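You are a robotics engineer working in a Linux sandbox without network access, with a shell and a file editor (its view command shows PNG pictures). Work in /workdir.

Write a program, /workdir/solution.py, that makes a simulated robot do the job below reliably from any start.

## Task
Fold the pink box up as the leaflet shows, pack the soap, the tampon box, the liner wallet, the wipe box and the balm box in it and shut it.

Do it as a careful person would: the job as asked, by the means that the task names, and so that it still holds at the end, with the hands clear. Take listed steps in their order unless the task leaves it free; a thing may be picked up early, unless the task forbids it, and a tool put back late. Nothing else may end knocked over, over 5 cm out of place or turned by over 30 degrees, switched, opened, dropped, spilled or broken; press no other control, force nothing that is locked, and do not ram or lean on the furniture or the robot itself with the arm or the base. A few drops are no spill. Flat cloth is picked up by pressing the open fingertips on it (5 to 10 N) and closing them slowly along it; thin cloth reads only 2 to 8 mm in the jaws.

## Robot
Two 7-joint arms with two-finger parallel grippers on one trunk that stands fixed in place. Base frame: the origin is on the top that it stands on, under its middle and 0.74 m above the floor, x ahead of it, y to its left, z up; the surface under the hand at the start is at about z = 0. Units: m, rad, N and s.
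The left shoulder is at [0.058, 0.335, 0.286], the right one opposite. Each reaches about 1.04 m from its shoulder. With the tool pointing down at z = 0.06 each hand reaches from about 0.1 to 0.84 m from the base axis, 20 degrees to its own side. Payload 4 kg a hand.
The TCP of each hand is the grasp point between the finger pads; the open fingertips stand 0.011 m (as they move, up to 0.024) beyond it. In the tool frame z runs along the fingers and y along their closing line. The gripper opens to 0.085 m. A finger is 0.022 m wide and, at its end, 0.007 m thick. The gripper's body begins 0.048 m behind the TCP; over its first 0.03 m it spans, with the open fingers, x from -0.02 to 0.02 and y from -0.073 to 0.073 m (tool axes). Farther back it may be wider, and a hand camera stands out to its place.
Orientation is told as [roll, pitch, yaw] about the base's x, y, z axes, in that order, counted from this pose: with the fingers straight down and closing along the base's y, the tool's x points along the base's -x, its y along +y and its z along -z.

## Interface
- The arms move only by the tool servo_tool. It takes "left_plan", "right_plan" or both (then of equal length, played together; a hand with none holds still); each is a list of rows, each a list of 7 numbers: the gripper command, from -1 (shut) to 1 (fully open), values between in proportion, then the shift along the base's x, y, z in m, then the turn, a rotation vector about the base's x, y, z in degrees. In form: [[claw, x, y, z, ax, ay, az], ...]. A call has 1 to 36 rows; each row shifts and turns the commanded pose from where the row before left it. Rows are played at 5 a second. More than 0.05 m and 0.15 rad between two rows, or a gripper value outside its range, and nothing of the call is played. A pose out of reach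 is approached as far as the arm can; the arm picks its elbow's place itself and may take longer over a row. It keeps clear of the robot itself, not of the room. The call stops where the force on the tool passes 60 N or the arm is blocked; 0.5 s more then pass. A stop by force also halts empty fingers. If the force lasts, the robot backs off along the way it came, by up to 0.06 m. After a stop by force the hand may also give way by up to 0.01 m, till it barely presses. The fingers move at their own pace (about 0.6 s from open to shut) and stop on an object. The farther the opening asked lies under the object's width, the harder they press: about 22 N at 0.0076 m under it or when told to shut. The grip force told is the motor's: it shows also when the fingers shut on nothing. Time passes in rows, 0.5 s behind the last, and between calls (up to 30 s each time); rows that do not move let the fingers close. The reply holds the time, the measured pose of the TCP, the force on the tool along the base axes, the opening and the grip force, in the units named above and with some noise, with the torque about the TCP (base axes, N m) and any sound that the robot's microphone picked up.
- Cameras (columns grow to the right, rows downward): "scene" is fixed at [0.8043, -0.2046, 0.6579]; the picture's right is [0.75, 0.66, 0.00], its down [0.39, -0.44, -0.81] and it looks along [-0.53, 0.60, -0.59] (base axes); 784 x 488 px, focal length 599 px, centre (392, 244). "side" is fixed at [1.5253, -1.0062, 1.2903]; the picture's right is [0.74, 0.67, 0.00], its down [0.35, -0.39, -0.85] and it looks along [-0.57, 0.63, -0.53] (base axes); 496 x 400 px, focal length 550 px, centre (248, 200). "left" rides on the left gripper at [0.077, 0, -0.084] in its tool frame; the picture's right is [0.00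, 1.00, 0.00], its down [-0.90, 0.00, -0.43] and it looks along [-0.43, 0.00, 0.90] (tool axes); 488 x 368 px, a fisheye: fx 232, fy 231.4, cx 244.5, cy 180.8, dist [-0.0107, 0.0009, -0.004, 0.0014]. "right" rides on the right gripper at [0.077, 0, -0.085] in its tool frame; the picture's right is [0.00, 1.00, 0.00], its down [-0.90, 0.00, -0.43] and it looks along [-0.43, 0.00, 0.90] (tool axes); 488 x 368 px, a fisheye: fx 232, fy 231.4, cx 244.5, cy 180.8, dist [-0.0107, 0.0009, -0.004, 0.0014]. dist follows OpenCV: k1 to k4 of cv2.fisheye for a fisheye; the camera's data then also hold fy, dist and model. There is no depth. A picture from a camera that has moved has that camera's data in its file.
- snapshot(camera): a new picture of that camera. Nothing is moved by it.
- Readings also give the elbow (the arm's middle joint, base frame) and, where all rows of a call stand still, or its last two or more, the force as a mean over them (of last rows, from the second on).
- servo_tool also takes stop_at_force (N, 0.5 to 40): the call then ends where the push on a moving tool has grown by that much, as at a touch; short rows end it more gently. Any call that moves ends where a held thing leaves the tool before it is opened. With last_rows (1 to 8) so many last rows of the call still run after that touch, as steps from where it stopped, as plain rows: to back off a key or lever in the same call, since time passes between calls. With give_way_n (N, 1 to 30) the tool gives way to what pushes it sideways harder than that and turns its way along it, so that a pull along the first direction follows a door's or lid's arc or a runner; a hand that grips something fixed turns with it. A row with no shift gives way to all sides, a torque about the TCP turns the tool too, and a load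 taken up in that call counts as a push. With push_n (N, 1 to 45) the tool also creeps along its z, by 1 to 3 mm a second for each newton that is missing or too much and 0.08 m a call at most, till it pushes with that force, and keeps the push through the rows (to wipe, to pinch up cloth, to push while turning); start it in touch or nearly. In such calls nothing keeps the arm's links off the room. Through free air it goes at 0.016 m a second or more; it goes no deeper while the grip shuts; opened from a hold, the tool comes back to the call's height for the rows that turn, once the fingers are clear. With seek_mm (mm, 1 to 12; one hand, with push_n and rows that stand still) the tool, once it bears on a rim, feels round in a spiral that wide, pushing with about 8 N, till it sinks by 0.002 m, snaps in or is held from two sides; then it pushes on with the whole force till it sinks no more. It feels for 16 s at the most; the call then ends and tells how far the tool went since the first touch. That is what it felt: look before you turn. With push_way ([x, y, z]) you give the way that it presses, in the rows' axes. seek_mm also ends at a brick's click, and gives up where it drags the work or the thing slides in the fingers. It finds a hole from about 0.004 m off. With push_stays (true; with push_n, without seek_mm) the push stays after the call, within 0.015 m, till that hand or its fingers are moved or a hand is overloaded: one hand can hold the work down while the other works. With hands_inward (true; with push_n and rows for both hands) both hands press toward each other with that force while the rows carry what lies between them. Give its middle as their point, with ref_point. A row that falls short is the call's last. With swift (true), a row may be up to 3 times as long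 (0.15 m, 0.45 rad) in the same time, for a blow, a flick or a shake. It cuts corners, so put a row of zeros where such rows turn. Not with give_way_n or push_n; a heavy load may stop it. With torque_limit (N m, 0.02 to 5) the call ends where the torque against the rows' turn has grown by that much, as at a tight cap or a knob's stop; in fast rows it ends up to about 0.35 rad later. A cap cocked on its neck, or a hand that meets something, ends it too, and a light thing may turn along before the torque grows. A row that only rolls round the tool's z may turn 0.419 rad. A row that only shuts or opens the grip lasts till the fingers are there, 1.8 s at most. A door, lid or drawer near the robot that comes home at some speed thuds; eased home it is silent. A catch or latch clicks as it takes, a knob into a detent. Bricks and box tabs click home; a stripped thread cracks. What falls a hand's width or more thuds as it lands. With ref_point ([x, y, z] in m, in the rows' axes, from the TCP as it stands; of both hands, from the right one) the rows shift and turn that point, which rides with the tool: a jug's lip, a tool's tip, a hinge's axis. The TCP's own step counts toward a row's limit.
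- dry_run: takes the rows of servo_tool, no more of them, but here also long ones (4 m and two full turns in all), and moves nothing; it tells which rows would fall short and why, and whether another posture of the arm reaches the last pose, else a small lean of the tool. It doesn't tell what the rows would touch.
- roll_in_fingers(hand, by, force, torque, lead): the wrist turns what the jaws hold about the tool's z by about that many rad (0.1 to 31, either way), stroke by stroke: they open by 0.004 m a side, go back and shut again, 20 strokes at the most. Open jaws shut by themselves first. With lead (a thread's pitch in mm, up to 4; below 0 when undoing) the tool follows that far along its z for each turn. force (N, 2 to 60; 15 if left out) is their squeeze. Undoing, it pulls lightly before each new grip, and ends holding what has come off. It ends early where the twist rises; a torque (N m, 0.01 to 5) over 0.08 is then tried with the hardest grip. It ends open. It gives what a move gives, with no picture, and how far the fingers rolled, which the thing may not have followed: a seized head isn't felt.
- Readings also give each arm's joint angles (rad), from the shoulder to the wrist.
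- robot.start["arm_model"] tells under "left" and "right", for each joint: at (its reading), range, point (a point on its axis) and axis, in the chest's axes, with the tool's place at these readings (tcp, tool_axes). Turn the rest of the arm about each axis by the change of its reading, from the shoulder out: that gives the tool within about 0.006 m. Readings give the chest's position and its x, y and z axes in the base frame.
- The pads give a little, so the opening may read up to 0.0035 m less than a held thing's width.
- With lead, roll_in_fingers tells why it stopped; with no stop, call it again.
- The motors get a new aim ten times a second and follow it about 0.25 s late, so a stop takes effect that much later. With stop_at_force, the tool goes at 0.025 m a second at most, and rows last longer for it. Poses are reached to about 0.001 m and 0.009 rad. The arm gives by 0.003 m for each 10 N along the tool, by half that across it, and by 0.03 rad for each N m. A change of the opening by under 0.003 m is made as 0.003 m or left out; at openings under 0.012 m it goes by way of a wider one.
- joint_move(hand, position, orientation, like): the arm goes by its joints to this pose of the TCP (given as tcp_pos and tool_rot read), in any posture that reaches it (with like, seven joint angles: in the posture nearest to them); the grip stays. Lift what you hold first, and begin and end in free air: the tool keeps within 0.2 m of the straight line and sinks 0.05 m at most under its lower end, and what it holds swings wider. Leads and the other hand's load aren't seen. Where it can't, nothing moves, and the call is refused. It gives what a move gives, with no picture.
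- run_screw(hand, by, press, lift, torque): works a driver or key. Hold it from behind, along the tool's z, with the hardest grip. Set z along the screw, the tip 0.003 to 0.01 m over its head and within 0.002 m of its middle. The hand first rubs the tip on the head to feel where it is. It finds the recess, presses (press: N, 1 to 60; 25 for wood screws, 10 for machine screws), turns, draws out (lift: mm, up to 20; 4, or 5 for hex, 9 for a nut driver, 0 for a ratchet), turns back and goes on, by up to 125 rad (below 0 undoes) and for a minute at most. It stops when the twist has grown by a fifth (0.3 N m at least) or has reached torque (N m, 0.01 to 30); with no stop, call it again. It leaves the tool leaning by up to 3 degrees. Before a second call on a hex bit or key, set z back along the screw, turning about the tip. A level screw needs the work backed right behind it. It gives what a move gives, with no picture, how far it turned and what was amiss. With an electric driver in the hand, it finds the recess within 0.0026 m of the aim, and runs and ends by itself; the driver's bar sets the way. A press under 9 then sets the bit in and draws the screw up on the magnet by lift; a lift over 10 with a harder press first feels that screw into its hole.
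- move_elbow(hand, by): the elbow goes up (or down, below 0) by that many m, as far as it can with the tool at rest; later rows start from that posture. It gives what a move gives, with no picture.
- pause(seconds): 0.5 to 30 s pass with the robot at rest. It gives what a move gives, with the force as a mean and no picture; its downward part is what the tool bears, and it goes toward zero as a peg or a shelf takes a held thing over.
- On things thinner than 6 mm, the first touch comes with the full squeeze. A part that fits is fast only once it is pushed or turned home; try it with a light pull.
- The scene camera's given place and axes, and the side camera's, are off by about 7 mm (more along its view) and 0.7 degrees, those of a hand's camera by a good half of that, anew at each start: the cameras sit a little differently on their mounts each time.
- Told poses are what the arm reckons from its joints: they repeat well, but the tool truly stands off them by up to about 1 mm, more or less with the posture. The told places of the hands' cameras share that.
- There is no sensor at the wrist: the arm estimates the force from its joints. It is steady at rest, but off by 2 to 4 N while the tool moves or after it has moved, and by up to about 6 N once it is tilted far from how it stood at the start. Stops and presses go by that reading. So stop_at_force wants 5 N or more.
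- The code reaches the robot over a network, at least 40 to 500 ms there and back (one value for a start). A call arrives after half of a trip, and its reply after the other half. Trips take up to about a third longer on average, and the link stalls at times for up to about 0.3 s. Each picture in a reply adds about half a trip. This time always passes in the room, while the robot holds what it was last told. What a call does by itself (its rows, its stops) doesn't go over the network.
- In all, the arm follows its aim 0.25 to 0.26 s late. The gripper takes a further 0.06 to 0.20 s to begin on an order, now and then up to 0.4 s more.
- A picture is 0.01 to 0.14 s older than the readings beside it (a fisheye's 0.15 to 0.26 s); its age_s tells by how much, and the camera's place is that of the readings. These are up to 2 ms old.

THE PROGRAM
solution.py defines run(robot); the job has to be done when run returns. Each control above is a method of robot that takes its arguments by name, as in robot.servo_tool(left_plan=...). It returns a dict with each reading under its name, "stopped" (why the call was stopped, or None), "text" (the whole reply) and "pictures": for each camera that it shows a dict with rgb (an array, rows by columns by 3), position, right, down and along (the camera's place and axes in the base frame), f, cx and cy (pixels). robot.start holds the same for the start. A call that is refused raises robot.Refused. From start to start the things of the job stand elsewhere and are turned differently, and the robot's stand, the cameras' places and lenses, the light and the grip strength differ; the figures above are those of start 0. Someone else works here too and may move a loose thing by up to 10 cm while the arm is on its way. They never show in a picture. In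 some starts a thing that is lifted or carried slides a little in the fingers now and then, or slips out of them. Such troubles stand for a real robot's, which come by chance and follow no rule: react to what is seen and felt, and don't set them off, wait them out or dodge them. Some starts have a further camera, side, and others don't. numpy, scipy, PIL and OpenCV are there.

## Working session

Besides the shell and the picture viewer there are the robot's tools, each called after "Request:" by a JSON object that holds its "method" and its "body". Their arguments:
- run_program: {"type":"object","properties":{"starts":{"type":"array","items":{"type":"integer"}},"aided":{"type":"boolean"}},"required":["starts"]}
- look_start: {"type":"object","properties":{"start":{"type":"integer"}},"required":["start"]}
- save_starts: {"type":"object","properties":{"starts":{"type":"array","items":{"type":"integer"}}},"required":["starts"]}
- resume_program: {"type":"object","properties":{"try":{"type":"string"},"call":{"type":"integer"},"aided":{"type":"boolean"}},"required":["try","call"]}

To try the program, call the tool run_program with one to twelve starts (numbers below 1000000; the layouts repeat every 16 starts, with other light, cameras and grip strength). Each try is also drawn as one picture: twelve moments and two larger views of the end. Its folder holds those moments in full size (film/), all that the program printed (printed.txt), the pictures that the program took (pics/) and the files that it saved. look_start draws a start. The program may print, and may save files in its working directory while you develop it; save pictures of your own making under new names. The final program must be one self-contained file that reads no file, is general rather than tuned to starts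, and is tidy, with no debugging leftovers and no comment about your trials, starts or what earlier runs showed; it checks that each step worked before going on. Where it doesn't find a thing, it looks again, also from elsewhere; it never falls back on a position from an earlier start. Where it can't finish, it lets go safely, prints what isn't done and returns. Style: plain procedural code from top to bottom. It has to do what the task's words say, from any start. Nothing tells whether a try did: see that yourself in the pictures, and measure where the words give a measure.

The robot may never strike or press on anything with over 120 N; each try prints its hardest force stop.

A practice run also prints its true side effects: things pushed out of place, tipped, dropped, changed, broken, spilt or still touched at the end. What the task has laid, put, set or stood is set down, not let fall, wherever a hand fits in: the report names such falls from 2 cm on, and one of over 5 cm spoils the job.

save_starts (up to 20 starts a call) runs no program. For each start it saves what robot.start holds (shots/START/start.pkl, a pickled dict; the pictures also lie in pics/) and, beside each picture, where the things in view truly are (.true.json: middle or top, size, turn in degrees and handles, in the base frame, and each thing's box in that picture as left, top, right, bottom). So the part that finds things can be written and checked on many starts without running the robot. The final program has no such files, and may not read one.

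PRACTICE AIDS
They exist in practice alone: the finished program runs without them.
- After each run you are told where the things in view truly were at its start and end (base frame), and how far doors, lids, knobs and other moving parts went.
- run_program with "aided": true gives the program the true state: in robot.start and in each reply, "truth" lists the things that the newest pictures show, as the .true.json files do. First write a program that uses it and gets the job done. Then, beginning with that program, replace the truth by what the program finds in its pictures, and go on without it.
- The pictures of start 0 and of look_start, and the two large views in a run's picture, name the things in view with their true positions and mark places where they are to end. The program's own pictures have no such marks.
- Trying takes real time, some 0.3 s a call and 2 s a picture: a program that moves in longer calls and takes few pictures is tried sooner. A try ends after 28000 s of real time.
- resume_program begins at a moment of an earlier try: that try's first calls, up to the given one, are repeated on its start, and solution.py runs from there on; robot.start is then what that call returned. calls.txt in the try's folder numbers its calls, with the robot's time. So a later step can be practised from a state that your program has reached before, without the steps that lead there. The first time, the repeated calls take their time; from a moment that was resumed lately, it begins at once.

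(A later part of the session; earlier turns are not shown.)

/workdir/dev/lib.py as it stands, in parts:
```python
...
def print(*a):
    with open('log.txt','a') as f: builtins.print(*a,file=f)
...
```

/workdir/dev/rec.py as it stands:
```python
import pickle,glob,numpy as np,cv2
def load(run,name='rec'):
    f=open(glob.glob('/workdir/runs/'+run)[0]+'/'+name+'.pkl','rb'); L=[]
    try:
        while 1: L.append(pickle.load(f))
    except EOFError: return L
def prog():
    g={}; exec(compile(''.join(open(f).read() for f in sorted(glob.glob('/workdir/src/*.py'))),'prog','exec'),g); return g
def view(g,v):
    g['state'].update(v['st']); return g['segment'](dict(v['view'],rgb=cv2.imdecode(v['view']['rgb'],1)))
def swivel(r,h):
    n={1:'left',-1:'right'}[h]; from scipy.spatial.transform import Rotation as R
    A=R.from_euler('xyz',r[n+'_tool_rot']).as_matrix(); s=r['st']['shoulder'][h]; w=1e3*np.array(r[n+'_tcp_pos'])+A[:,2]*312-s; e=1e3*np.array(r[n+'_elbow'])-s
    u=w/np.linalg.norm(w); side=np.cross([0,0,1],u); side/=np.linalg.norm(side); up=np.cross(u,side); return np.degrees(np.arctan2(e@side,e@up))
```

```bash
cd /workdir && ls runs | tail -14; cat runs/033_start5/log.txt | cut -c1-170
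```

```text
030_start4
031_start4
032_start1
032_start10
032_start13
032_start14
032_start3
032_start6
033_start10
033_start13
033_start3
033_start5
033_start6
033_start8
== 0 find_everything call 0 t 0 cpu 0
  find_everything soap: (228 -134 24) h22 m0.94 err(-1 -1 0) z11
  find_everything tamp: (429 -28 58) h26 m0.88 err(1 -1 0) z13
  find_everything line: (271 -18 16) h18 m0.95 err(0 0 0) z9
  find_everything wipe: (458 574 41) h20 m0.84 err(-2 -1 1) z10
  find_everything balm: (364 562 39) h22 m0.87 err(-1 -2 2) z11
  blank m0.97  box(1 -0 y-0.1) grip 0.0
== 1 clear_work_area call 9 t 10 cpu 6
  approach soap: (228 -133 24) h22 m0.97 err(-1 0 0) z11
[12|21] pick_up R(-412 -109 7|0 0 0|w58)
[13|22] pick_up R(-411 -109 9|0 -2 -3|w42)
[14|23] pick_up R(-411 -109 42|1 1 -1|w42)
[15|27] set_aside R(-519 -318 42|1 1 -1|w42)
[16|28] put_down R(-519 -318 9|2 -2 0|w42)
  approach tamp: (428 -27 58) h26 m0.98 err(0 0 0) z13
[19|36] pick_up R(-225 -238 11|-1 -1 -1|w72)
[20|37] pick_up R(-225 -238 14|-1 -1 0|w55)
[21|39] pick_up R(-225 -238 46|0 -1 -1|w55)
[22|43] set_aside R(-432 -324 46|2 0 -1|w55)
[23|44] put_down R(-432 -324 14|0 0 1|w55)
  approach line: (271 -17 16) h18 m0.97 err(0 1 0) z9
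[26|51] pick_up R(-288 -95 4|1 0 -1|w66)
[27|53] pick_up R(-288 -94 5|0 0 -3|w49)
[28|54] pick_up R(-288 -94 38|-1 -1 -1|w49)
[29|57] set_aside R(-476 -240 38|1 0 -1|w49)
[30|58] put_down R(-475 -240 5|0 -1 0|w49)
  clear_work_area tamp: (408 -251 90) h26 m0.93 err(-1 0 0) z13
  clear_work_area line: (314 -253 91) h18 m0.92 err(-1 -1 1) z9
== 2 fold_sides call 32 t 61 cpu 7
  see True m0.96 (317 283 62.9)  box(0 -2 y-0.0)
[35|76] fold_side L(27 -1 4|6 5 32|w0) R(-105 0 28|-4 1 4|w0) box(2 -3 y-0.1) LS=125
[36|78] fold_side LS=66
  see True m0.96 (318 283 62.8) LS~64 box(0 -1 y0.1)
[39|88] bring_box R(-118 20 15|0 -1 1|w3) LS=64
[40|92] bring_box R(-119 21 15|2 0 3|w3)
  see True m0.99 (383 -3 90.1) LS~62 box(2 -1 y0.0)
[43|106] fold_side L(103 -1 25|4 1 7|w0) R(-25 1 4|-9 5 28|w0) RS=135
[44|108] fold_side RS=69
  see True m0.99 (384 -3 90.1) RS~68 box(2 0 y0.0)
[47|115] fold_sides L(101 -1 23|8 1 10|w0) R(-98 1 22|-9 1 11|w0) LS=139 RS=139 LFE=-4 RFE=-4 LBE=-4 RBE=-4
[49|139] look LS=86 RS=86 LFE=-6 RFE=-6 LBE=-6 RBE=-6
  see True m0.98 (383 -5 90.2) RS~85 LS~85 box(3 -1 y0.1)
== 3 fold_ears call 50 t 139 cpu 8
[51|142] sweep_ears L(146 103 7|-1 0 0|w0) R(-51 0 8|-1 0 -1|w0) box(3 -1 y0.1)
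[52|143] sweep_ears L(146 103 7|-1 1 0|w0) R(-51 0 5|-5 4 25|w0) box(3 -1 y0.1)
[53|144] sweep_ears L(129 105 6|0 0 0|w0) R(-51 0 5|-5 4 25|w0) box(3 -1 y0.1) RBE=0
[54|146] sweep_ears L(113 106 7|1 0 1|w0) R(-51 0 5|-5 4 25|w0) box(3 -2 y0.0) RS=90 RBE=24
[55|147] sweep_ears L(97 104 7|0 1 0|w0) R(-51 0 5|-5 4 25|w0) box(3 -2 y0.0) RS=92 RBE=49
[56|148] sweep_ears L(84 94 7|0 0 1|w0) R(-51 -1 5|-5 4 25|w0) box(2 -3 y0.1) RBE=72
[57|149] sweep_ears L(77 80 7|-1 1 0|w0) R(-51 -1 5|-5 4 24|w0) box(2 -3 y0.1) RBE=96
[58|150] sweep_ears L(75 63 7|0 0 1|w0) R(-51 -1 5|-5 4 24|w0) box(2 -3 y0.2) RS=90 RBE=122
[59|151] sweep_ears L(82 49 7|-2 1 1|w0) R(-51 -1 5|-5 4 24|w0) box(2 -3 y0.2) RS=85 RBE=143
[60|152] sweep_ears L(91 35 7|-1 1 1|w0) R(-51 -1 5|-5 4 24|w0) box(2 -3 y0.2) RBE=164
[61|153] sweep_ears L(95 35 7|-1 0 2|w0) R(-51 -1 5|-5 4 24|w0) box(3 -3 y0.1) RS=82 RBE=170
[62|154] sweep_ears L(90 29 60|-2 0 0|w0) R(-51 -1 5|-5 4 24|w0) box(3 -3 y0.1) RS=78 RBE=93
[63|156] sweep_ears L(146 -105 7|-1 0 -1|w0) R(-51 -1 5|-5 3 24|w0) box(3 -3 y0.1)
[64|157] sweep_ears L(129 -106 7|0 1 0|w0) R(-51 -1 5|-5 4 24|w0) box(3 -3 y0.1) RS=87 RFE=0
[65|158] sweep_ears L(113 -109 7|2 -2 0|w0) R(-51 -1 5|-5 3 24|w0) box(3 -3 y0.1) RS=90 RFE=25
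[66|159] sweep_ears L(97 -107 7|1 -1 1|w0) R(-51 -1 5|-5 4 24|w0) box(3 -3 y0.1) RS=92 RFE=51
[67|159] sweep_ears L(83 -97 7|0 0 1|w0) R(-51 -1 5|-5 4 24|w0) box(3 -3 y0.1) RFE=78
[68|160] sweep_ears L(76 -82 7|0 0 1|w0) R(-51 -1 5|-5 4 24|w0) box(3 -3 y0.1) RFE=103
[69|161] sweep_ears L(76 -65 7|0 0 1|w0) R(-51 -1 5|-5 4 24|w0) box(3 -3 y0.1) RS=88 RFE=126
[70|162] sweep_ears L(81 -50 7|-1 -1 2|w0) R(-51 -1 5|-5 4 24|w0) box(3 -3 y0.2) RFE=146 RBE=90
[71|163] sweep_ears L(92 -37 6|-1 -1 0|w0) R(-51 -1 5|-5 4 24|w0) box(3 -3 y0.2) RS=84 RFE=166
[72|164] sweep_ears L(95 -37 7|-2 0 0|w0) R(-51 -1 5|-5 3 24|w0) box(3 -3 y0.2) RFE=170
[73|165] sweep_ears L(89 -31 60|0 0 0|w0) R(-51 -2 5|-5 3 24|w0) box(3 -3 y0.2) RS=79 RFE=94
[74|167] sweep_ears box(3 -3 y0.2) RS=86 RFE=90
[75|170] look box(3 -3 y0.2)
  see True m0.99 (385 -5 90.4) RS~86 RFE~96 RBE~97 box(3 -1 y-0.0)
[77|172] sweep_ears L(52 -1 8|-1 0 0|w0) R(-146 104 6|-1 -1 0|w0) box(3 -1 y-0.0)
[78|173] sweep_ears L(52 -1 5|2 5 27|w0) R(-146 104 6|-2 -1 0|w0) box(3 -1 y-0.1)
[79|174] sweep_ears L(51 -1 5|3 5 27|w0) R(-128 105 7|-2 -1 -1|w0) box(3 -1 y-0.1)
[80|174] sweep_ears L(51 -1 5|3 5 27|w0) R(-113 108 7|-2 -1 -1|w0) box(3 -1 y-0.1) LS=90 LBE=15
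[81|175] sweep_ears L(51 -1 5|2 5 27|w0) R(-96 106 7|-2 0 0|w0) box(3 -1 y0.1) LS=92 LBE=44
[82|176] sweep_ears L(52 -2 5|3 4 26|w0) R(-83 95 7|-1 1 0|w0) box(3 -2 y0.0) LBE=70
[83|177] sweep_ears L(52 -2 5|4 4 26|w0) R(-75 81 6|-1 3 0|w0) box(3 -2 y0.0) LBE=97
[84|178] sweep_ears L(52 -2 5|4 4 26|w0) R(-74 64 7|1 0 0|w0) box(3 -2 y0.1) LS=88 LBE=124
[85|179] sweep_ears L(52 -2 5|4 4 26|w0) R(-81 49 7|1 0 0|w0) box(3 -2 y0.1) LS=85 LBE=148
[86|180] sweep_ears L(52 -2 5|4 4 26|w0) R(-91 37 7|1 1 -1|w0) box(3 -2 y0.1) LBE=171
[87|181] sweep_ears L(52 -2 5|4 4 26|w0) R(-93 36 7|3 1 0|w0) box(3 -2 y0.1) LS=77
[88|182] sweep_ears L(52 -2 5|4 4 26|w0) R(-89 31 60|-1 -1 -1|w0) box(3 -2 y0.2) LS=74 LBE=96
[89|184] sweep_ears L(52 -2 5|4 4 27|w0) R(-146 -104 6|-1 -1 1|w0) box(3 -2 y0.2)
[90|184] sweep_ears L(52 -2 5|4 4 26|w0) R(-129 -105 7|-1 0 -2|w0) box(3 -2 y0.1) LS=81 LFE=-2
[91|186] sweep_ears L(52 -2 5|4 4 26|w0) R(-113 -108 7|-3 0 0|w0) box(3 -2 y0.2) LS=90 LFE=16
[92|186] sweep_ears L(52 -2 5|4 4 26|w0) R(-96 -106 6|-3 -2 -2|w0) box(3 -2 y0.2) LS=92 LFE=47
[93|188] sweep_ears L(52 -2 5|3 4 26|w0) R(-83 -95 6|0 -3 0|w0) box(3 -2 y0.1) LFE=78
[94|189] sweep_ears L(52 -2 5|4 4 26|w0) R(-76 -80 6|0 -2 0|w0) box(3 -2 y0.1) LFE=107
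[95|190] sweep_ears L(52 -2 5|3 4 26|w0) R(-75 -65 7|-1 -1 -2|w0) box(3 -2 y0.1) LS=89 LFE=131
[96|190] sweep_ears L(52 -2 5|3 4 26|w0) R(-82 -49 6|0 -3 -1|w0) box(3 -2 y0.1) LFE=154 LBE=92
[97|191] sweep_ears L(52 -2 5|3 4 26|w0) R(-91 -36 6|0 -3 -2|w0) box(3 -2 y0.1) LS=83 LFE=172
[98|192] sweep_ears L(52 -2 5|3 4 26|w0) R(-92 -36 7|5 -1 0|w0) box(3 -2 y0.1) LS=76
[99|194] sweep_ears L(52 -2 5|3 4 26|w0) R(-89 -29 60|0 -1 -3|w0) box(3 -2 y0.1) LS=72 LFE=97
[100|196] sweep_ears box(3 -2 y0.2) LS=86 LFE=93
[101|199] look box(3 -2 y0.2)
  see True m0.99 (386 -2 90.5) LS~86 LFE~96 LBE~87 box(0 -1 y0.1)
== 4 fold_front call 102 t 199 cpu 9
[103|202] roll_front L(66 34 8|-1 0 1|w0) R(-51 -191 7|0 0 0|w0)
[104|204] roll_front L(65 34 5|4 4 33|w0) R(-51 -190 -13|0 -1 0|w0)
[105|205] roll_front L(65 35 5|3 6 34|w0) R(-55 -182 -11|-2 -14 -2|w0)
[106|205] roll_front L(65 35 5|3 6 34|w0) R(-56 -181 -5|-5 -12 -2|w0) FW=4
[107|206] roll_front L(65 35 5|3 6 34|w0) R(-56 -180 2|-4 -12 0|w0) WT=4 IW=4
[108|207] roll_front L(65 35 5|3 6 34|w0) R(-56 -177 14|-3 -8 -2|w0) FW=9 WT=8 IW=7
[109|208] roll_front L(65 35 5|3 6 34|w0) R(-54 -170 29|-3 -7 0|w0) FW=15 WT=12 IW=10
[110|209] roll_front L(65 35 5|3 6 34|w0) R(-54 -161 44|-4 -6 -1|w0) FW=26
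[111|210] roll_front L(65 35 5|3 6 34|w0) R(-52 -147 59|-3 -5 -1|w0) FW=38
[112|211] roll_front L(65 35 5|3 6 34|w0) FW=50
[113|212] roll_front L(65 35 5|3 6 34|w0) FW=64 WT=10
[114|212] roll_front L(65 35 5|3 6 34|w0) FW=78 WT=7 IW=6
[115|214] roll_front L(65 35 5|3 6 34|w0) RFE=92 FW=91 WT=11 IW=9
[116|215] roll_front L(65 35 5|3 6 34|w0) LFE=99 RFE=99 WT=22 IW=13
[117|216] roll_front L(65 35 5|3 6 34|w0) WT=39
[118|217] roll_front L(65 35 5|3 6 34|w0) R(-50 -51 65|-1 -5 4|w0) WT=56
[119|218] roll_front L(65 35 5|3 6 34|w0) R(-50 -51 59|1 -2 3|w0) LFE=96 RFE=96 WT=68 IW=10
[120|219] roll_front L(65 35 5|3 6 34|w0) R(-50 -49 51|2 -3 5|w0) LS=89 RS=89 WT=84
[121|220] roll_front L(65 35 5|2 5 34|w0) R(-51 -48 42|2 2 6|w0) LS=91 RS=91 LFE=94 RFE=94 WT=98 IW=13
[122|221] roll_front L(64 35 5|3 6 34|w0) R(-51 -51 37|1 2 13|w0) IW=23
[123|222] roll_front L(64 35 5|3 6 34|w0) R(-50 -44 28|1 4 13|w0) IW=39
[124|223] roll_front L(64 34 5|2 5 34|w0) R(-52 -43 14|1 4 3|w0) LFE=91 RFE=91 IW=56
[125|224] roll_front L(64 34 5|2 5 34|w0) R(-51 -40 9|0 2 2|w0)
[126|225] roll_front L(64 34 5|2 4 34|w0) R(-51 -34 5|-1 1 3|w0)
[127|226] roll_front L(64 34 5|2 4 33|w0) R(-51 -33 3|-1 3 12|w0)
[128|231] pinch_front L(59 -71 8|-1 0 1|w22) R(-61 -21 69|0 -1 -1|w0) box(-1 -6 y-0.5) FW=88 WT=89 IW=73
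[129|236] pinch_front L(59 -71 7|0 0 1|w9) R(-58 -71 6|0 2 -2|w9) LS=88 RS=88 WT=72 IW=109
  heard click, click
[130|240] seat_tabs L(60 -75 50|2 1 18|w0) R(-61 -75 49|-4 1 20|w0) box(-2 -4 y0.4 t5) WT=91 IW=88
[131|243] look box(-1 -3 y0.1)
  see True m0.99 (375 -3 90.1) FW~88 box(2 0 y0.0)
== 5 fold_back call 132 t 243 cpu 9
[133|247] fold_back L(31 -72 12|1 0 1|w10)
[134|255] fold_back L(31 -81 12|0 0 -1|w10) box(1 -23 y-0.9 t45)
[135|259] fold_back L(31 -81 12|0 1 -1|w10) R(-35 123 270|2 -2 -2|w3) box(0 -23 y-0.8 t45) FL=11
[136|267] fold_back R(-35 257 6|-4 -1 24|w3) box(1 3 y0.4 t18) FL=89
== 6 fold_wings call 136 t 267 cpu 9
[137|268] look_at_wing R(-35 257 6|-4 -1 23|w3) box(1 3 y0.4 t18) BW=17
  see True m0.97 (399 -1 90.3) floor~19 FL~88 RW~-4 box(2 2 y0.1 t18)
[139|277] fold_wing L(95 215 6|3 1 12|w0) R(-33 257 4|-5 1 16|w3) box(0 2 y-0.3 t17) RW=172
[140|279] fold_wing L(127 214 33|0 2 0|w0) R(-33 257 4|-5 1 18|w3) box(0 2 y-0.3 t17) RW=94
[141|280] look_at_wing R(-33 257 4|-5 1 18|w3) box(0 2 y-0.3 t17)
  see True m0.97 (401 -4 89.6) floor~18 FL~87 RW~98 box(3 4 y0.4 t17)
[143|286] look_at_wing L(56 205 3|3 2 30|w0) box(3 4 y0.2 t17) FL=52
  see True m0.97 (399 -1 90.0) floor~18 FL~48 LW~-1 box(0 2 y-0.2 t17)
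[145|294] fold_wing L(55 203 3|8 1 31|w0) R(-93 215 6|-2 -1 13|w0) box(-2 3 y-0.9 t17) LW=172
[146|296] fold_wing L(55 203 3|8 1 32|w0) R(-125 214 32|1 1 0|w0) box(-2 3 y-0.9 t17) LW=94
[147|298] look_at_wing L(55 203 3|8 1 31|w0) box(-2 3 y-0.9 t17)
  see True m0.97 (398 -2 89.5) floor~17 FL~45 LW~99 box(-1 2 y-0.4 t17)
== 7 pack_things call 149 t 300 cpu 11
  see True m0.99 (399 -3 89.2) BW~14 FL~49 box(0 0 y-0.0)
  approach soap: (363 -327 89) h22 m0.97 err(-1 0 -1) z11
[154|309] pick_up R(-324 30 7|-2 -2 -1|w58)
[155|311] pick_up R(-325 31 9|-2 0 1|w42)
[156|312] pick_up R(-325 32 41|-1 0 -2|w42)
  STOP stopped in row 1 (right hand): the held thing left the tool; the commanded pose is now the measured one
[157|313] pack L(334 33 150|-1 -1 0|w85) R(-325 31 40|-1 -1 -1|w32)
  recover soap: (363 -327 91) h22 m0.96 err(-1 2 -0) z11
  approach soap: (362 -327 90) h22 m0.97 err(-2 2 -1) z11
[162|318] pick_up R(-325 32 7|0 -2 0|w58)
[163|320] pick_up R(-325 32 9|-1 0 -3|w42)
[164|321] pick_up R(-325 33 42|0 0 -4|w42)
[165|324] pack R(-9 -23 68|0 0 -3|w42)
[166|326] put_down R(-8 -24 13|1 -1 -1|w42)
  see True m0.99 (397 -2 89.1)  box(-1 -2 y-0.0)
  pack soap: (420 -12 89) h22 m0.93 err(-2 1 -0) z14
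  approach tamp: (408 -250 90) h26 m0.94 err(-1 1 -0) z13
[171|334] pick_up R(-248 -14 12|0 0 0|w72)
[172|335] pick_up R(-247 -14 14|0 0 -1|w55)
[173|336] pick_up R(-248 -14 47|0 0 -3|w55)
[175|340] put_down R(-72 -15 17|-2 0 2|w55)
  see True m0.97 (398 -2 89.2)  box(-1 -1 y0.0)
  pack tamp: (410 -74 89) h26 m0.89 err(-1 1 -0) z16
  approach line: (313 -251 90) h18 m0.97 err(-2 1 -0) z9
[180|348] pick_up R(-250 83 4|1 1 0|w66)
[181|349] pick_up R(-250 82 6|1 -1 -2|w49)
[182|350] pick_up R(-250 83 39|1 -1 -2|w49)
[183|352] pack R(45 39 64|0 -1 0|w49)
[184|354] put_down R(45 31 9|-1 1 -1|w49)
  see True m0.99 (399 -3 88.8)  box(0 0 y0.3)
  pack line: (368 43 89) h18 m0.97 err(0 0 -0) z12
  approach wipe: (459 573 39) h20 m0.98 err(-1 -2 -1) z10
[189|364] pick_up L(577 -48 6|0 -1 1|w60)
[190|366] pick_up L(577 -49 7|1 -1 0|w44)
[191|367] pick_up L(576 -49 41|0 0 0|w44)
[192|371] pack L(-33 42 66|0 0 0|w44)
[193|372] put_down L(-30 35 10|-1 0 1|w44)
  see True m0.98 (399 -5 89.3)  box(2 0 y-0.1)
  pack wipe: (362 -30 88) h20 m0.94 err(-1 -1 -1) z13
  approach balm: (364 562 37) h22 m0.97 err(-1 -2 0) z11
[198|383] pick_up L(566 43 8|-1 0 1|w38)
[199|384] pick_up L(566 43 8|-1 0 0|w22)
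[200|385] pick_up L(566 42 42|-1 1 1|w22)
[201|388] pack L(67 -22 67|0 0 1|w22)
[202|390] put_down L(63 -23 11|1 -1 1|w22)
  see True m0.96 (399 -5 89.4)  box(2 0 y-0.4)
  pack balm: (422 59 89) h22 m0.91 err(0 -2 -0) z14
== 8 shut_lid call 205 t 396 cpu 15
[209|404] centre_box L(54 -71 13|0 1 1|w10) IW=91
[210|410] lid_rise WT=89
[213|415] swing_lid L(15 -91 65|0 1 1|w0) R(0 296 2|-1 -1 -1|w0) LID=2
[214|416] swing_lid L(16 -61 61|-1 0 0|w0) R(0 296 2|0 -1 0|w0)
[215|417] swing_lid L(15 -62 53|3 3 22|w0) R(0 296 2|0 -1 0|w0)
[216|418] swing_lid L(15 -61 53|3 3 21|w0) R(0 275 5|1 2 -1|w0) FL=61
[217|419] swing_lid L(15 -62 53|3 3 22|w0) R(0 259 40|0 0 0|w0) LID=5 FL=56
[218|421] swing_lid L(15 -62 53|3 3 22|w0) R(0 245 69|0 1 -1|w0)
[219|422] swing_lid L(15 -62 53|3 2 22|w0)
[220|422] swing_lid L(15 -62 53|2 2 21|w0) LID=8 FL=53
[221|423] swing_lid L(15 -62 53|2 2 21|w0)
[222|424] swing_lid L(15 -63 53|2 1 21|w0) LID=10
[223|425] swing_lid L(15 -63 52|2 1 20|w0)
[224|426] swing_lid L(15 -63 53|2 1 20|w0) LID=13
[225|427] swing_lid L(15 -63 53|2 0 20|w0)
[226|428] swing_lid L(15 -63 53|3 1 20|w0) LID=17
[227|428] swing_lid L(15 -63 53|2 1 19|w0) LID=28
[228|429] swing_lid L(15 -63 53|2 2 20|w0) LID=38
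[229|430] swing_lid L(14 -62 52|3 2 19|w0) LID=51
[230|433] swing_lid L(1 -119 56|0 0 2|w0) box(1 -3 y0.2)
[231|434] tuck_lid L(0 -118 56|0 0 2|w0) R(0 28 65|2 -1 3|w0) box(1 -3 y0.2) BW=91 LID=72
  see True m0.93 (371 0 90.0) LID~74 FL~56 box(1 -2 y0.0)
[233|436] tuck_lid L(0 -100 56|-1 -4 1|w0) R(0 28 65|1 1 5|w0) box(1 -3 y0.2) FL=58
[234|438] tuck_lid L(2 -63 56|0 -3 0|w0) R(0 30 68|-1 3 11|w0) box(1 -3 y0.2) LID=67 FL=117
[235|439] tuck_lid L(1 -105 54|0 1 0|w0) R(0 28 65|1 -2 3|w0) box(1 -3 y0.2) LID=73 FL=60
[236|440] tuck_lid R(0 28 64|1 -2 3|w0) box(1 -3 y0.2)
  see True m0.94 (371 0 89.9) LID~74 FL~71 box(1 -2 y0.1)
[238|441] tuck_lid R(0 28 64|1 -2 3|w0) box(1 -3 y0.2)
[239|443] tuck_lid L(1 -90 66|-1 0 0|w0) R(0 28 64|1 -1 1|w0) box(1 -3 y0.2)
[240|444] tuck_lid L(1 -80 66|-1 -2 2|w0) R(0 29 64|-1 1 4|w0) box(1 -3 y0.2) BW=89 LID=75 FL=84
[241|446] tuck_lid L(1 -66 67|1 -10 0|w0) R(0 32 64|-3 8 9|w0) box(1 -3 y0.2) BW=86 FL=115
  see True m0.94 (371 -1 89.9) LID~72 FL~125 box(2 -2 y0.1)
[243|448] tuck_lid L(1 -70 53|0 -12 2|w0) R(1 30 61|-4 12 15|w0) LBE=89 LID=82 FL=110
[244|449] tuck_lid L(2 -73 52|-1 -9 1|w0) R(1 28 60|-2 11 24|w0) BW=89 LID=80
[245|451] tuck_lid R(0 24 53|1 3 2|w0) box(2 -3 y0.2) LID=92 FL=89
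[246|453] tuck_lid L(0 -50 49|0 -1 -1|w0) R(0 24 56|0 1 -2|w0) box(2 -3 y0.2)
[247|454] tuck_lid L(1 -136 68|0 -1 1|w0) R(0 24 56|0 1 -2|w0) box(2 -3 y0.2)
[248|458] tuck_lid box(2 -3 y0.2)
[249|461] lid_rise box(2 -3 y0.0)
[252|467] swing_lid L(16 -91 65|0 0 0|w0)
[253|468] swing_lid L(16 -62 61|0 0 0|w0)
[254|469] swing_lid L(16 -63 53|4 3 21|w0)
[255|470] swing_lid L(16 -63 53|4 3 21|w0)
[256|471] swing_lid L(16 -63 53|4 3 21|w0)
[257|472] swing_lid L(16 -63 53|4 3 21|w0)
[258|473] swing_lid L(16 -63 53|4 3 21|w0)
[259|473] swing_lid L(16 -63 53|4 3 21|w0)
[260|474] swing_lid L(16 -63 53|4 3 21|w0)
[261|475] swing_lid L(16 -63 53|4 3 21|w0)
[262|476] swing_lid L(16 -63 53|4 3 21|w0)
[263|477] swing_lid L(16 -63 53|4 3 21|w0)
[264|478] swing_lid L(16 -63 53|3 3 21|w0)
[265|480] swing_lid L(1 -120 56|-1 -2 0|w0)
[266|481] tuck_lid L(1 -120 56|-1 -2 0|w0) R(-1 29 63|1 -1 0|w0)
  see True m0.93 (372 0 89.9) LID~90 FL~60 box(1 -1 y0.1)
[268|483] tuck_lid L(2 -100 55|-2 -1 0|w0) R(-1 29 63|1 -1 0|w0)
[269|485] tuck_lid L(1 -62 56|0 0 0|w0) R(-1 29 64|0 0 -1|w0)
[270|486] tuck_lid L(2 -105 54|0 0 0|w0) R(-1 29 63|0 -1 0|w0)
[271|487] tuck_lid R(-1 29 63|0 -1 -1|w0)
  see True m0.91 (373 0 89.8) LID~50 FL~90 box(1 0 y0.2)
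[273|489] tuck_lid R(-1 29 63|0 -1 0|w0)
[274|490] tuck_lid L(2 -90 65|-1 0 1|w0) R(-1 29 63|0 -1 -1|w0)
[275|492] tuck_lid L(1 -78 65|0 0 1|w0) R(-1 29 62|0 -1 -1|w0)
[276|493] tuck_lid L(1 -60 65|-1 -1 -1|w0) R(-1 28 61|0 -1 -2|w0)
  see True m0.95 (371 0 89.8) LID~0 FL~52 box(1 -2 y0.2)
[278|496] tuck_lid L(1 -62 51|-2 -1 1|w0) R(-1 25 56|0 -1 -1|w0)
[279|497] tuck_lid L(2 -68 53|-1 0 1|w0) R(-1 24 52|-1 1 4|w0)
[280|498] tuck_lid R(-1 24 52|-1 1 4|w0)
[281|500] tuck_lid L(1 -48 49|0 0 0|w0) R(0 25 56|0 -1 0|w0)
[282|501] tuck_lid L(1 -136 68|-1 0 1|w0) R(0 26 56|0 -1 0|w0)
[287|514] swing_lid L(18 -91 65|0 -1 1|w0)
[288|515] swing_lid L(18 -62 61|-1 -1 2|w0)
[289|516] swing_lid L(19 -63 53|4 1 23|w0)
[290|517] swing_lid L(19 -63 53|4 1 23|w0)
[291|518] swing_lid L(19 -63 53|4 1 23|w0)
[292|519] swing_lid L(18 -63 53|4 1 23|w0)
[293|520] swing_lid L(18 -63 53|3 1 23|w0) FL=87
[294|520] swing_lid L(18 -63 53|3 1 23|w0)
[295|521] swing_lid L(18 -63 53|3 1 23|w0)
[296|522] swing_lid L(18 -63 53|3 1 23|w0)
[297|523] swing_lid L(18 -63 53|3 1 23|w0)
[298|524] swing_lid L(18 -63 53|3 1 23|w0)
[299|525] swing_lid L(18 -63 53|3 1 23|w0)
[300|526] swing_lid L(3 -120 56|-2 0 1|w0)
[301|528] tuck_lid L(3 -120 56|-1 0 1|w0) R(-2 29 63|1 -1 0|w0)
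  see True m0.94 (372 -1 89.8) LID~90 FL~60 box(2 -1 y-0.3)
[303|530] tuck_lid L(3 -100 55|-1 -1 1|w0) R(-2 29 63|1 -1 0|w0)
[304|532] tuck_lid L(2 -63 56|-2 -1 0|w0) R(-1 30 64|1 -1 -1|w0)
[305|533] tuck_lid L(2 -106 53|0 0 0|w0) R(-2 29 63|-1 -1 0|w0)
[306|534] tuck_lid R(-2 29 63|-1 -1 0|w0)
  see True m0.91 (372 0 89.9) LID~50 FL~90 box(1 -1 y-0.4)
[308|535] tuck_lid R(-2 29 63|-1 -1 -1|w0)
[309|536] tuck_lid L(3 -91 65|-1 1 0|w0) R(-2 29 63|-1 -1 0|w0)
[310|538] tuck_lid L(3 -79 65|0 1 0|w0) R(-2 29 62|0 0 0|w0)
[311|540] tuck_lid L(2 -61 65|0 0 0|w0) R(-2 28 61|0 0 0|w0)
  see True m0.95 (372 -1 89.8) LID~0 FL~52 box(2 -1 y-0.3)
[313|542] tuck_lid L(3 -63 51|-1 0 1|w0) R(-2 26 55|0 0 -1|w0)
[314|543] tuck_lid L(3 -69 53|-1 0 2|w0) R(-2 25 52|0 0 6|w0) LID=94
[315|544] tuck_lid R(-2 25 52|0 0 5|w0)
[316|546] tuck_lid L(2 -49 49|-1 0 0|w0) R(-1 26 55|1 -3 -1|w0)
[317|547] tuck_lid L(2 -136 67|-1 -1 0|w0) R(-1 25 55|1 -3 -1|w0)
[322|562] swing_lid L(18 -91 64|1 -1 -1|w0)
[323|563] swing_lid L(19 -62 61|0 -1 0|w0)
[324|564] swing_lid L(18 -63 52|5 3 22|w0)
[325|565] swing_lid L(18 -63 52|5 3 22|w0)
[326|566] swing_lid L(18 -63 52|5 3 22|w0)
[327|567] swing_lid L(18 -63 52|4 3 22|w0)
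[328|568] swing_lid L(18 -63 52|4 3 22|w0)
[329|568] swing_lid L(18 -62 52|4 3 22|w0)
[330|569] swing_lid L(18 -63 52|4 3 22|w0)
[331|570] swing_lid L(18 -63 52|4 3 22|w0)
[332|571] swing_lid L(18 -63 52|4 3 22|w0)
[333|572] swing_lid L(18 -62 52|4 3 22|w0)
[334|573] swing_lid L(18 -62 52|4 3 22|w0)
[335|575] swing_lid L(3 -120 55|-2 0 1|w0)
[336|576] tuck_lid L(3 -119 55|-2 0 1|w0) R(-2 30 63|-1 0 -2|w0)
  see True m0.94 (372 -1 89.7) LID~90 FL~60 box(1 -2 y0.3)
[338|578] tuck_lid L(3 -100 56|-1 1 0|w0) R(-2 29 63|-1 0 -2|w0)
[339|580] tuck_lid L(3 -62 56|-1 0 1|w0) R(-1 30 64|0 0 -2|w0)
[340|581] tuck_lid L(3 -105 53|-1 0 2|w0) R(-2 30 63|0 -1 -1|w0)
[341|582] tuck_lid R(-2 30 63|0 -1 -1|w0)
  see True m0.92 (373 -2 89.9) LID~50 FL~90 box(2 -1 y0.1)
[343|583] tuck_lid R(-2 30 63|0 -1 -1|w0)
[344|585] tuck_lid L(3 -90 65|-1 0 1|w0) R(-2 30 63|0 -1 -1|w0)
[345|586] tuck_lid L(3 -78 65|-1 1 2|w0) R(-2 29 62|0 -1 -1|w0)
[346|588] tuck_lid L(4 -60 65|-1 0 1|w0) R(-1 29 61|1 0 -1|w0)
  see True m0.95 (372 -2 89.7) LID~0 FL~52 box(2 -2 y0.3)
[348|590] tuck_lid L(3 -62 51|-1 -1 2|w0) R(-2 27 56|1 -1 0|w0)
[349|591] tuck_lid L(3 -68 53|-1 0 2|w0) R(-2 25 52|-1 2 4|w0)
[350|592] tuck_lid R(-2 25 52|-1 1 3|w0)
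[351|594] tuck_lid L(3 -49 48|-1 -1 0|w0) R(-2 26 55|0 -1 0|w0)
[352|595] tuck_lid L(3 -136 67|-1 0 2|w0) R(-1 26 55|0 -1 0|w0)
[357|610] swing_lid L(19 -90 64|1 -1 0|w0)
[358|610] swing_lid L(20 -61 60|-2 0 0|w0)
[359|612] swing_lid L(20 -62 53|3 3 21|w0)
[360|612] swing_lid L(20 -62 53|3 4 21|w0)
[361|613] swing_lid L(20 -62 53|3 4 21|w0)
[362|614] swing_lid L(19 -62 53|3 4 21|w0)
[363|615] swing_lid L(19 -62 53|3 3 21|w0)
[364|616] swing_lid L(19 -62 53|3 3 21|w0)
[365|617] swing_lid L(19 -62 53|3 3 21|w0)
[366|618] swing_lid L(19 -62 53|3 3 21|w0)
[367|618] swing_lid L(19 -62 53|3 3 21|w0)
[368|619] swing_lid L(19 -62 53|3 3 21|w0)
[369|620] swing_lid L(19 -62 53|2 3 21|w0)
[370|622] swing_lid L(4 -119 55|0 -1 1|w0)
[371|624] tuck_lid L(4 -119 55|0 -1 1|w0) R(-2 30 63|0 0 0|w0)
  see True m0.94 (373 -2 89.7) LID~90 FL~60 box(2 -1 y-0.2)
[373|625] tuck_lid L(4 -99 55|-1 0 2|w0) R(-3 30 63|0 0 0|w0)
[374|627] tuck_lid L(4 -62 56|-1 0 0|w0) R(-2 31 63|0 0 -1|w0)
[375|628] tuck_lid L(4 -105 53|-1 0 1|w0) R(-3 30 63|2 0 -1|w0)
[376|629] tuck_lid R(-3 30 62|2 0 -1|w0)
  see True m0.93 (373 -3 89.9) LID~90 FL~60 box(3 -1 y-0.4)
[378|630] tuck_lid R(-3 30 62|2 0 -1|w0)
[379|632] tuck_lid L(4 -90 65|-1 -1 1|w0) R(-3 30 62|2 0 -1|w0)
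[380|634] tuck_lid L(4 -79 65|0 -1 1|w0) R(-2 30 61|1 0 -1|w0)
[381|635] tuck_lid L(4 -60 64|0 0 0|w0) R(-3 29 60|1 -1 -1|w0)
  see True m0.95 (373 -2 89.7) LID~0 FL~52 box(2 -1 y-0.2)
[383|637] tuck_lid L(4 -62 50|0 -1 2|w0) R(-2 27 55|1 0 -1|w0)
[384|638] tuck_lid L(4 -69 53|0 0 0|w0) R(-2 26 52|-1 0 4|w0)
[385|640] tuck_lid R(-2 26 52|-1 1 4|w0)
[386|642] tuck_lid L(4 -49 48|-1 0 0|w0) R(-2 26 55|0 -1 -1|w0) FL=85
[387|643] tuck_lid L(4 -135 67|0 0 0|w0) R(-2 26 55|1 -1 -1|w0)
[392|657] swing_lid L(20 -90 64|-1 0 0|w0)
[393|658] swing_lid L(21 -62 60|0 0 0|w0)
[394|659] swing_lid L(21 -63 52|7 2 24|w0)
[395|660] swing_lid L(21 -63 52|6 2 24|w0)
[396|661] swing_lid L(20 -63 52|6 2 24|w0)
[397|662] swing_lid L(20 -63 52|6 2 24|w0)
[398|662] swing_lid L(20 -62 52|6 2 24|w0)
[399|663] swing_lid L(20 -63 52|6 2 24|w0)
[400|664] swing_lid L(20 -63 52|6 2 24|w0)
[401|665] swing_lid L(20 -63 52|6 2 24|w0)
[402|666] swing_lid L(20 -63 52|6 2 24|w0)
[403|667] swing_lid L(20 -63 52|6 2 24|w0)
[404|668] swing_lid L(20 -63 52|5 2 24|w0)
[405|670] swing_lid L(4 -120 55|-1 0 1|w0) BW=87
[406|671] tuck_lid L(5 -119 54|-1 0 1|w0) R(-2 32 62|0 -1 0|w0)
  see True m0.94 (374 -3 89.6) LID~90 FL~60 box(2 -1 y0.1)
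[408|672] tuck_lid L(5 -98 55|-2 -1 -1|w0) R(-2 31 62|0 -1 0|w0)
[409|674] tuck_lid L(5 -63 55|0 0 0|w0) R(-3 32 63|0 -1 -1|w0)
[410|676] tuck_lid L(5 -106 54|-1 0 1|w0) R(-3 31 62|-1 0 -1|w0)
[411|676] tuck_lid R(-2 31 62|-1 0 -1|w0)
  see True m0.91 (374 -3 89.7) LID~50 FL~100 box(2 -1 y0.0)
[413|678] tuck_lid R(-2 31 62|-1 0 -1|w0)
[414|680] tuck_lid L(5 -90 64|0 0 2|w0) R(-2 31 62|-1 0 -1|w0)
[415|681] tuck_lid L(5 -78 64|-1 -1 1|w0) R(-2 31 61|0 -1 -1|w0)
[416|682] tuck_lid L(5 -60 64|-1 -1 1|w0) R(-3 31 60|0 0 0|w0)
  see True m0.95 (374 -3 89.6) LID~0 FL~52 box(2 -1 y0.1)
[418|685] tuck_lid L(5 -62 50|-1 -1 1|w0) R(-3 29 55|0 -1 0|w0)
[419|686] tuck_lid L(5 -68 53|0 -1 0|w0) R(-2 28 52|0 2 9|w0)
[420|687] tuck_lid R(-2 28 52|-1 2 8|w0)
[421|689] tuck_lid L(5 -49 48|-1 1 0|w0) R(-2 28 54|0 -1 -2|w0)
[422|690] tuck_lid L(4 -135 66|-2 -1 -1|w0) R(-2 28 54|0 -1 -2|w0)
[427|703] swing_lid L(20 -90 64|-1 0 0|w0)
[428|704] swing_lid L(21 -62 61|-1 0 0|w0)
[429|705] swing_lid L(20 -62 53|1 3 24|w0)
[430|706] swing_lid L(20 -62 53|1 3 24|w0)
[431|707] swing_lid L(20 -62 53|1 3 24|w0)
[432|707] swing_lid L(20 -62 53|1 3 24|w0)
[433|708] swing_lid L(20 -62 53|1 3 24|w0)
[434|709] swing_lid L(20 -62 53|1 3 24|w0)
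[435|710] swing_lid L(20 -62 53|1 3 24|w0)
[436|711] swing_lid L(20 -62 53|1 3 24|w0)
[437|712] swing_lid L(20 -62 53|1 3 24|w0)
[438|712] swing_lid L(20 -62 53|1 3 25|w0)
[439|714] swing_lid L(20 -62 53|1 3 25|w0)
[440|716] swing_lid L(5 -119 55|0 1 0|w0)
[441|717] tuck_lid L(5 -119 55|0 1 0|w0) R(-3 33 61|0 -1 0|w0)
  see True m0.93 (374 -3 89.6) LID~90 FL~60 box(2 -1 y-0.1)
[443|719] tuck_lid L(6 -99 55|-1 -1 1|w0) R(-3 32 61|0 -1 0|w0)
[444|721] tuck_lid L(5 -62 55|0 0 0|w0) R(-3 33 62|0 -1 -2|w0)
[445|722] tuck_lid L(5 -105 53|-1 1 1|w0) R(-3 32 61|0 -2 0|w0)
[446|722] tuck_lid R(-3 32 61|0 -2 0|w0)
  see True m0.91 (374 -2 89.7) LID~50 FL~100 box(1 -1 y-0.1)
[448|724] tuck_lid R(-3 32 61|0 -2 0|w0)
[449|726] tuck_lid L(6 -90 64|-1 0 1|w0) R(-3 32 61|0 -2 0|w0)
[450|727] tuck_lid L(5 -78 64|0 0 -1|w0) R(-2 32 60|0 -2 0|w0)
[451|729] tuck_lid L(6 -60 64|0 0 -1|w0) R(-3 31 59|1 -1 -1|w0)
  see True m0.95 (374 -3 89.6) LID~0 FL~52 box(2 -1 y-0.1)
[453|731] tuck_lid L(6 -62 50|-1 -1 0|w0) R(-3 29 54|1 -1 -1|w0)
[454|732] tuck_lid L(6 -68 52|-1 -1 0|w0) R(-2 28 52|-1 2 8|w0)
[455|733] tuck_lid R(-2 28 52|-1 2 8|w0)
[456|735] tuck_lid L(6 -48 47|0 -1 1|w0) R(-2 29 54|0 -1 -2|w0)
[457|736] tuck_lid L(5 -135 66|-2 1 0|w0) R(-2 29 54|0 -1 -2|w0)
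FAIL RuntimeError('the lid does not stay shut')
  REACH left hand out of rea row 1
  REACH right hand out of re  row 1
```

```bash
cd /workdir && nproc && free -g | head -2 && cat > /tmp/lr.py <<'E'
import sys; sys.path.insert(0,'/workdir/dev')
from rec import *
import glob
ims=[]
for d in sorted(glob.glob('/workdir/runs/033_*')):
    run=d.split('/')[-1]
    try: V=load(run,'views')
    except Exception as e: print(run,e); continue
    for i,v in enumerate(V):
        if v['who']=='lid_rise':
            T=v['T']; print(run,i,v['n'],v['view']['hand'],[round(T['pink box '+k]['now']) for k in('back wall','lid','lid flap','left lid wing','right lid wing')],np.round(np.array(T['pink box']['centre'])*1000),round(T['pink box']['yaw']), 'bel',round(v['st']['box']['x']),round(v['st']['box']['y']))
E
python3 /tmp/lr.py
```

```text
2
               total        used        free      shared  buff/cache   available
Mem:               3           0           3           0           0           3
033_start13 33 199 1 [16, 2, 52, 94, 94] [398.  -6.   2.] 90 bel 398 -5
033_start13 34 200 -1 [16, 2, 52, 94, 94] [398.  -6.   2.] 90 bel 398 -5
033_start13 35 203 1 [16, 2, 52, 94, 94] [372.  -1.   2.] 90 bel 372 0
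033_start13 36 204 -1 [16, 2, 52, 94, 94] [372.  -1.   2.] 90 bel 372 0
033_start13 40 242 1 [52, 52, 39, 94, 94] [360.  -2.   2.] 91 bel 371 0
033_start13 41 243 -1 [52, 52, 39, 94, 94] [360.  -2.   2.] 91 bel 371 0
033_start13 42 246 1 [52, 52, 39, 94, 94] [372.  -1.   2.] 90 bel 372 0
033_start13 43 247 -1 [52, 52, 39, 94, 94] [372.  -1.   2.] 90 bel 372 0
033_start13 47 281 1 [49, 52, 52, 92, 91] [461.   1.   2.] 90 bel 372 0
033_start13 48 282 -1 [49, 52, 52, 92, 91] [461.   1.   2.] 90 bel 372 0
033_start13 49 284 1 [49, 52, 52, 92, 91] [461.   1.   2.] 90 bel 428 0
033_start13 50 285 -1 [49, 52, 52, 92, 91] [461.   1.   2.] 90 bel 428 0
033_start13 51 287 1 [49, 52, 52, 92, 91] [461.   1.   2.] 90 bel 440 48
033_start13 52 288 -1 [49, 52, 52, 92, 91] [461.   1.   2.] 90 bel 440 48
033_start3 34 203 1 [16, 2, 52, 94, 99] [399.   2.   2.] 89 bel 401 -1
033_start3 35 204 -1 [16, 2, 52, 94, 99] [399.   2.   2.] 89 bel 401 -1
033_start3 36 207 1 [16, 2, 52, 94, 99] [373.   2.   2.] 90 bel 372 0
033_start3 37 208 -1 [16, 2, 52, 94, 99] [373.   2.   2.] 90 bel 372 0
033_start3 41 246 1 [52, 52, 38, 94, 98] [365.   2.   2.] 90 bel 374 -1
033_start3 42 247 -1 [52, 52, 38, 94, 98] [365.   2.   2.] 90 bel 374 -1
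033_start3 46 281 1 [52, 52, 45, 90, 98] [451.   4.   2.] 89 bel 366 -1
033_start3 47 282 -1 [52, 52, 45, 90, 98] [451.   4.   2.] 89 bel 366 -1
033_start3 48 284 1 [52, 52, 45, 90, 98] [451.   4.   2.] 89 bel 416 -44
033_start3 49 285 -1 [52, 52, 45, 90, 98] [451.   4.   2.] 89 bel 416 -44
033_start3 50 287 1 [52, 52, 45, 90, 98] [451.   4.   2.] 89 bel 392 4
033_start3 51 288 -1 [52, 52, 45, 90, 98] [451.   4.   2.] 89 bel 392 4
033_start3 52 291 1 [52, 52, 45, 90, 98] [371.   4.   2.] 90 bel 372 0
033_start3 53 292 -1 [52, 52, 45, 90, 98] [371.   4.   2.] 90 bel 372 0
033_start3 57 326 1 [51, 52, 45, 92, 99] [457.   3.   2.] 89 bel 372 2
033_start3 58 327 -1 [51, 52, 45, 92, 99] [457.   3.   2.] 89 bel 372 2
033_start3 59 329 1 [51, 52, 45, 92, 99] [457.   3.   2.] 89 bel 432 4
033_start3 60 330 -1 [51, 52, 45, 92, 99] [457.   3.   2.] 89 bel 432 4
033_start3 61 333 1 [51, 52, 45, 92, 99] [371.   4.   2.] 90 bel 372 0
033_start3 62 334 -1 [51, 52, 45, 92, 99] [371.   4.   2.] 90 bel 372 0
033_start3 66 368 1 [51, 52, 45, 86, 99] [457.   5.   2.] 89 bel 372 2
033_start3 67 369 -1 [51, 52, 45, 86, 99] [457.   5.   2.] 89 bel 372 2
033_start3 68 371 1 [51, 52, 45, 86, 99] [457.   5.   2.] 89 bel 428 40
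033_start3 69 372 -1 [51, 52, 45, 86, 99] [457.   5.   2.] 89 bel 428 40
033_start3 70 374 1 [51, 52, 45, 86, 99] [457.   5.   2.] 89 bel 436 36
033_start3 71 375 -1 [51, 52, 45, 86, 99] [457.   5.   2.] 89 bel 436 36
033_start5 35 207 1 [15, 2, 52, 94, 94] [399.  -3.   2.] 89 bel 399 -5
033_start5 36 208 -1 [15, 2, 52, 94, 94] [399.  -3.   2.] 89 bel 399 -5
033_start5 37 211 1 [15, 2, 52, 94, 94] [371.   2.   2.] 90 bel 372 0
033_start5 38 212 -1 [15, 2, 52, 94, 94] [371.   2.   2.] 90 bel 372 0
033_start5 42 250 1 [90, 92, 88, 93, 93] [373.   2.   2.] 90 bel 370 0
033_start5 43 251 -1 [90, 92, 88, 93, 93] [373.   2.   2.] 90 bel 370 0
033_start5 47 285 1 [89, 93, 87, 93, 93] [373.   1.   2.] 90 bel 372 2
033_start5 48 286 -1 [89, 93, 87, 93, 93] [373.   1.   2.] 90 bel 372 2
033_start5 52 320 1 [89, 94, 86, 93, 93] [373.   1.   2.] 90 bel 373 -1
033_start5 53 321 -1 [89, 94, 86, 93, 93] [373.   1.   2.] 90 bel 373 -1
033_start5 57 355 1 [88, 94, 85, 93, 93] [374.   0.   2.] 90 bel 373 -1
033_start5 58 356 -1 [88, 94, 85, 93, 93] [374.   0.   2.] 90 bel 373 -1
033_start5 62 390 1 [88, 95, 85, 93, 93] [374.   0.   2.] 90 bel 374 -1
033_start5 63 391 -1 [88, 95, 85, 93, 93] [374.   0.   2.] 90 bel 374 -1
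033_start5 67 425 1 [87, 95, 84, 93, 93] [375.  -1.   2.] 90 bel 374 -1
033_start5 68 426 -1 [87, 95, 84, 93, 93] [375.  -1.   2.] 90 bel 374 -1
```

```bash
cd /workdir && cat > /tmp/lr2.py <<'E'
import sys; sys.path.insert(0,'/workdir/dev')
from rec import *
g=prog(); out=[]
for run,i in (('033_start5',42),('033_start13',40),('033_start13',47)):
    V=load(run,'views'); row=[]
    for v in V[i:i+2]:
        w=view(g,v); im=w['rgb'].copy(); T=v['T']; b=dict(v['st']['box']); c=np.array(T['pink box']['centre'])*1000
        b.update({'x':c[0],'y':c[1],'back wall':T['pink box back wall']['now'],'lid':T['pink box lid']['now'],'flap':T['pink box lid flap']['now']})
        sil=g['draw'](w,g['faces_of'](b))[0]
        cv2.drawContours(im,cv2.findContours(sil,cv2.RETR_LIST,cv2.CHAIN_APPROX_NONE)[0],-1,(0,255,0),1)
        cv2.drawContours(im,cv2.findContours(w['masks']['box'].astype(np.uint8),cv2.RETR_LIST,cv2.CHAIN_APPROX_NONE)[0],-1,(0,0,255),1)
        row.append(im); print(run,g['overlaps']([w],[b]))
    out.append(np.hstack(row))
cv2.imwrite('/tmp/a.png',np.vstack(out)[...,::-1])
E
python3 /tmp/lr2.py
```

```text
033_start5 [0.95226161]
033_start5 [0.95263861]
033_start13 [0.95548453]
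033_start13 [0.93680996]
033_start13 [0.92182508]
033_start13 [0.89974811]
```

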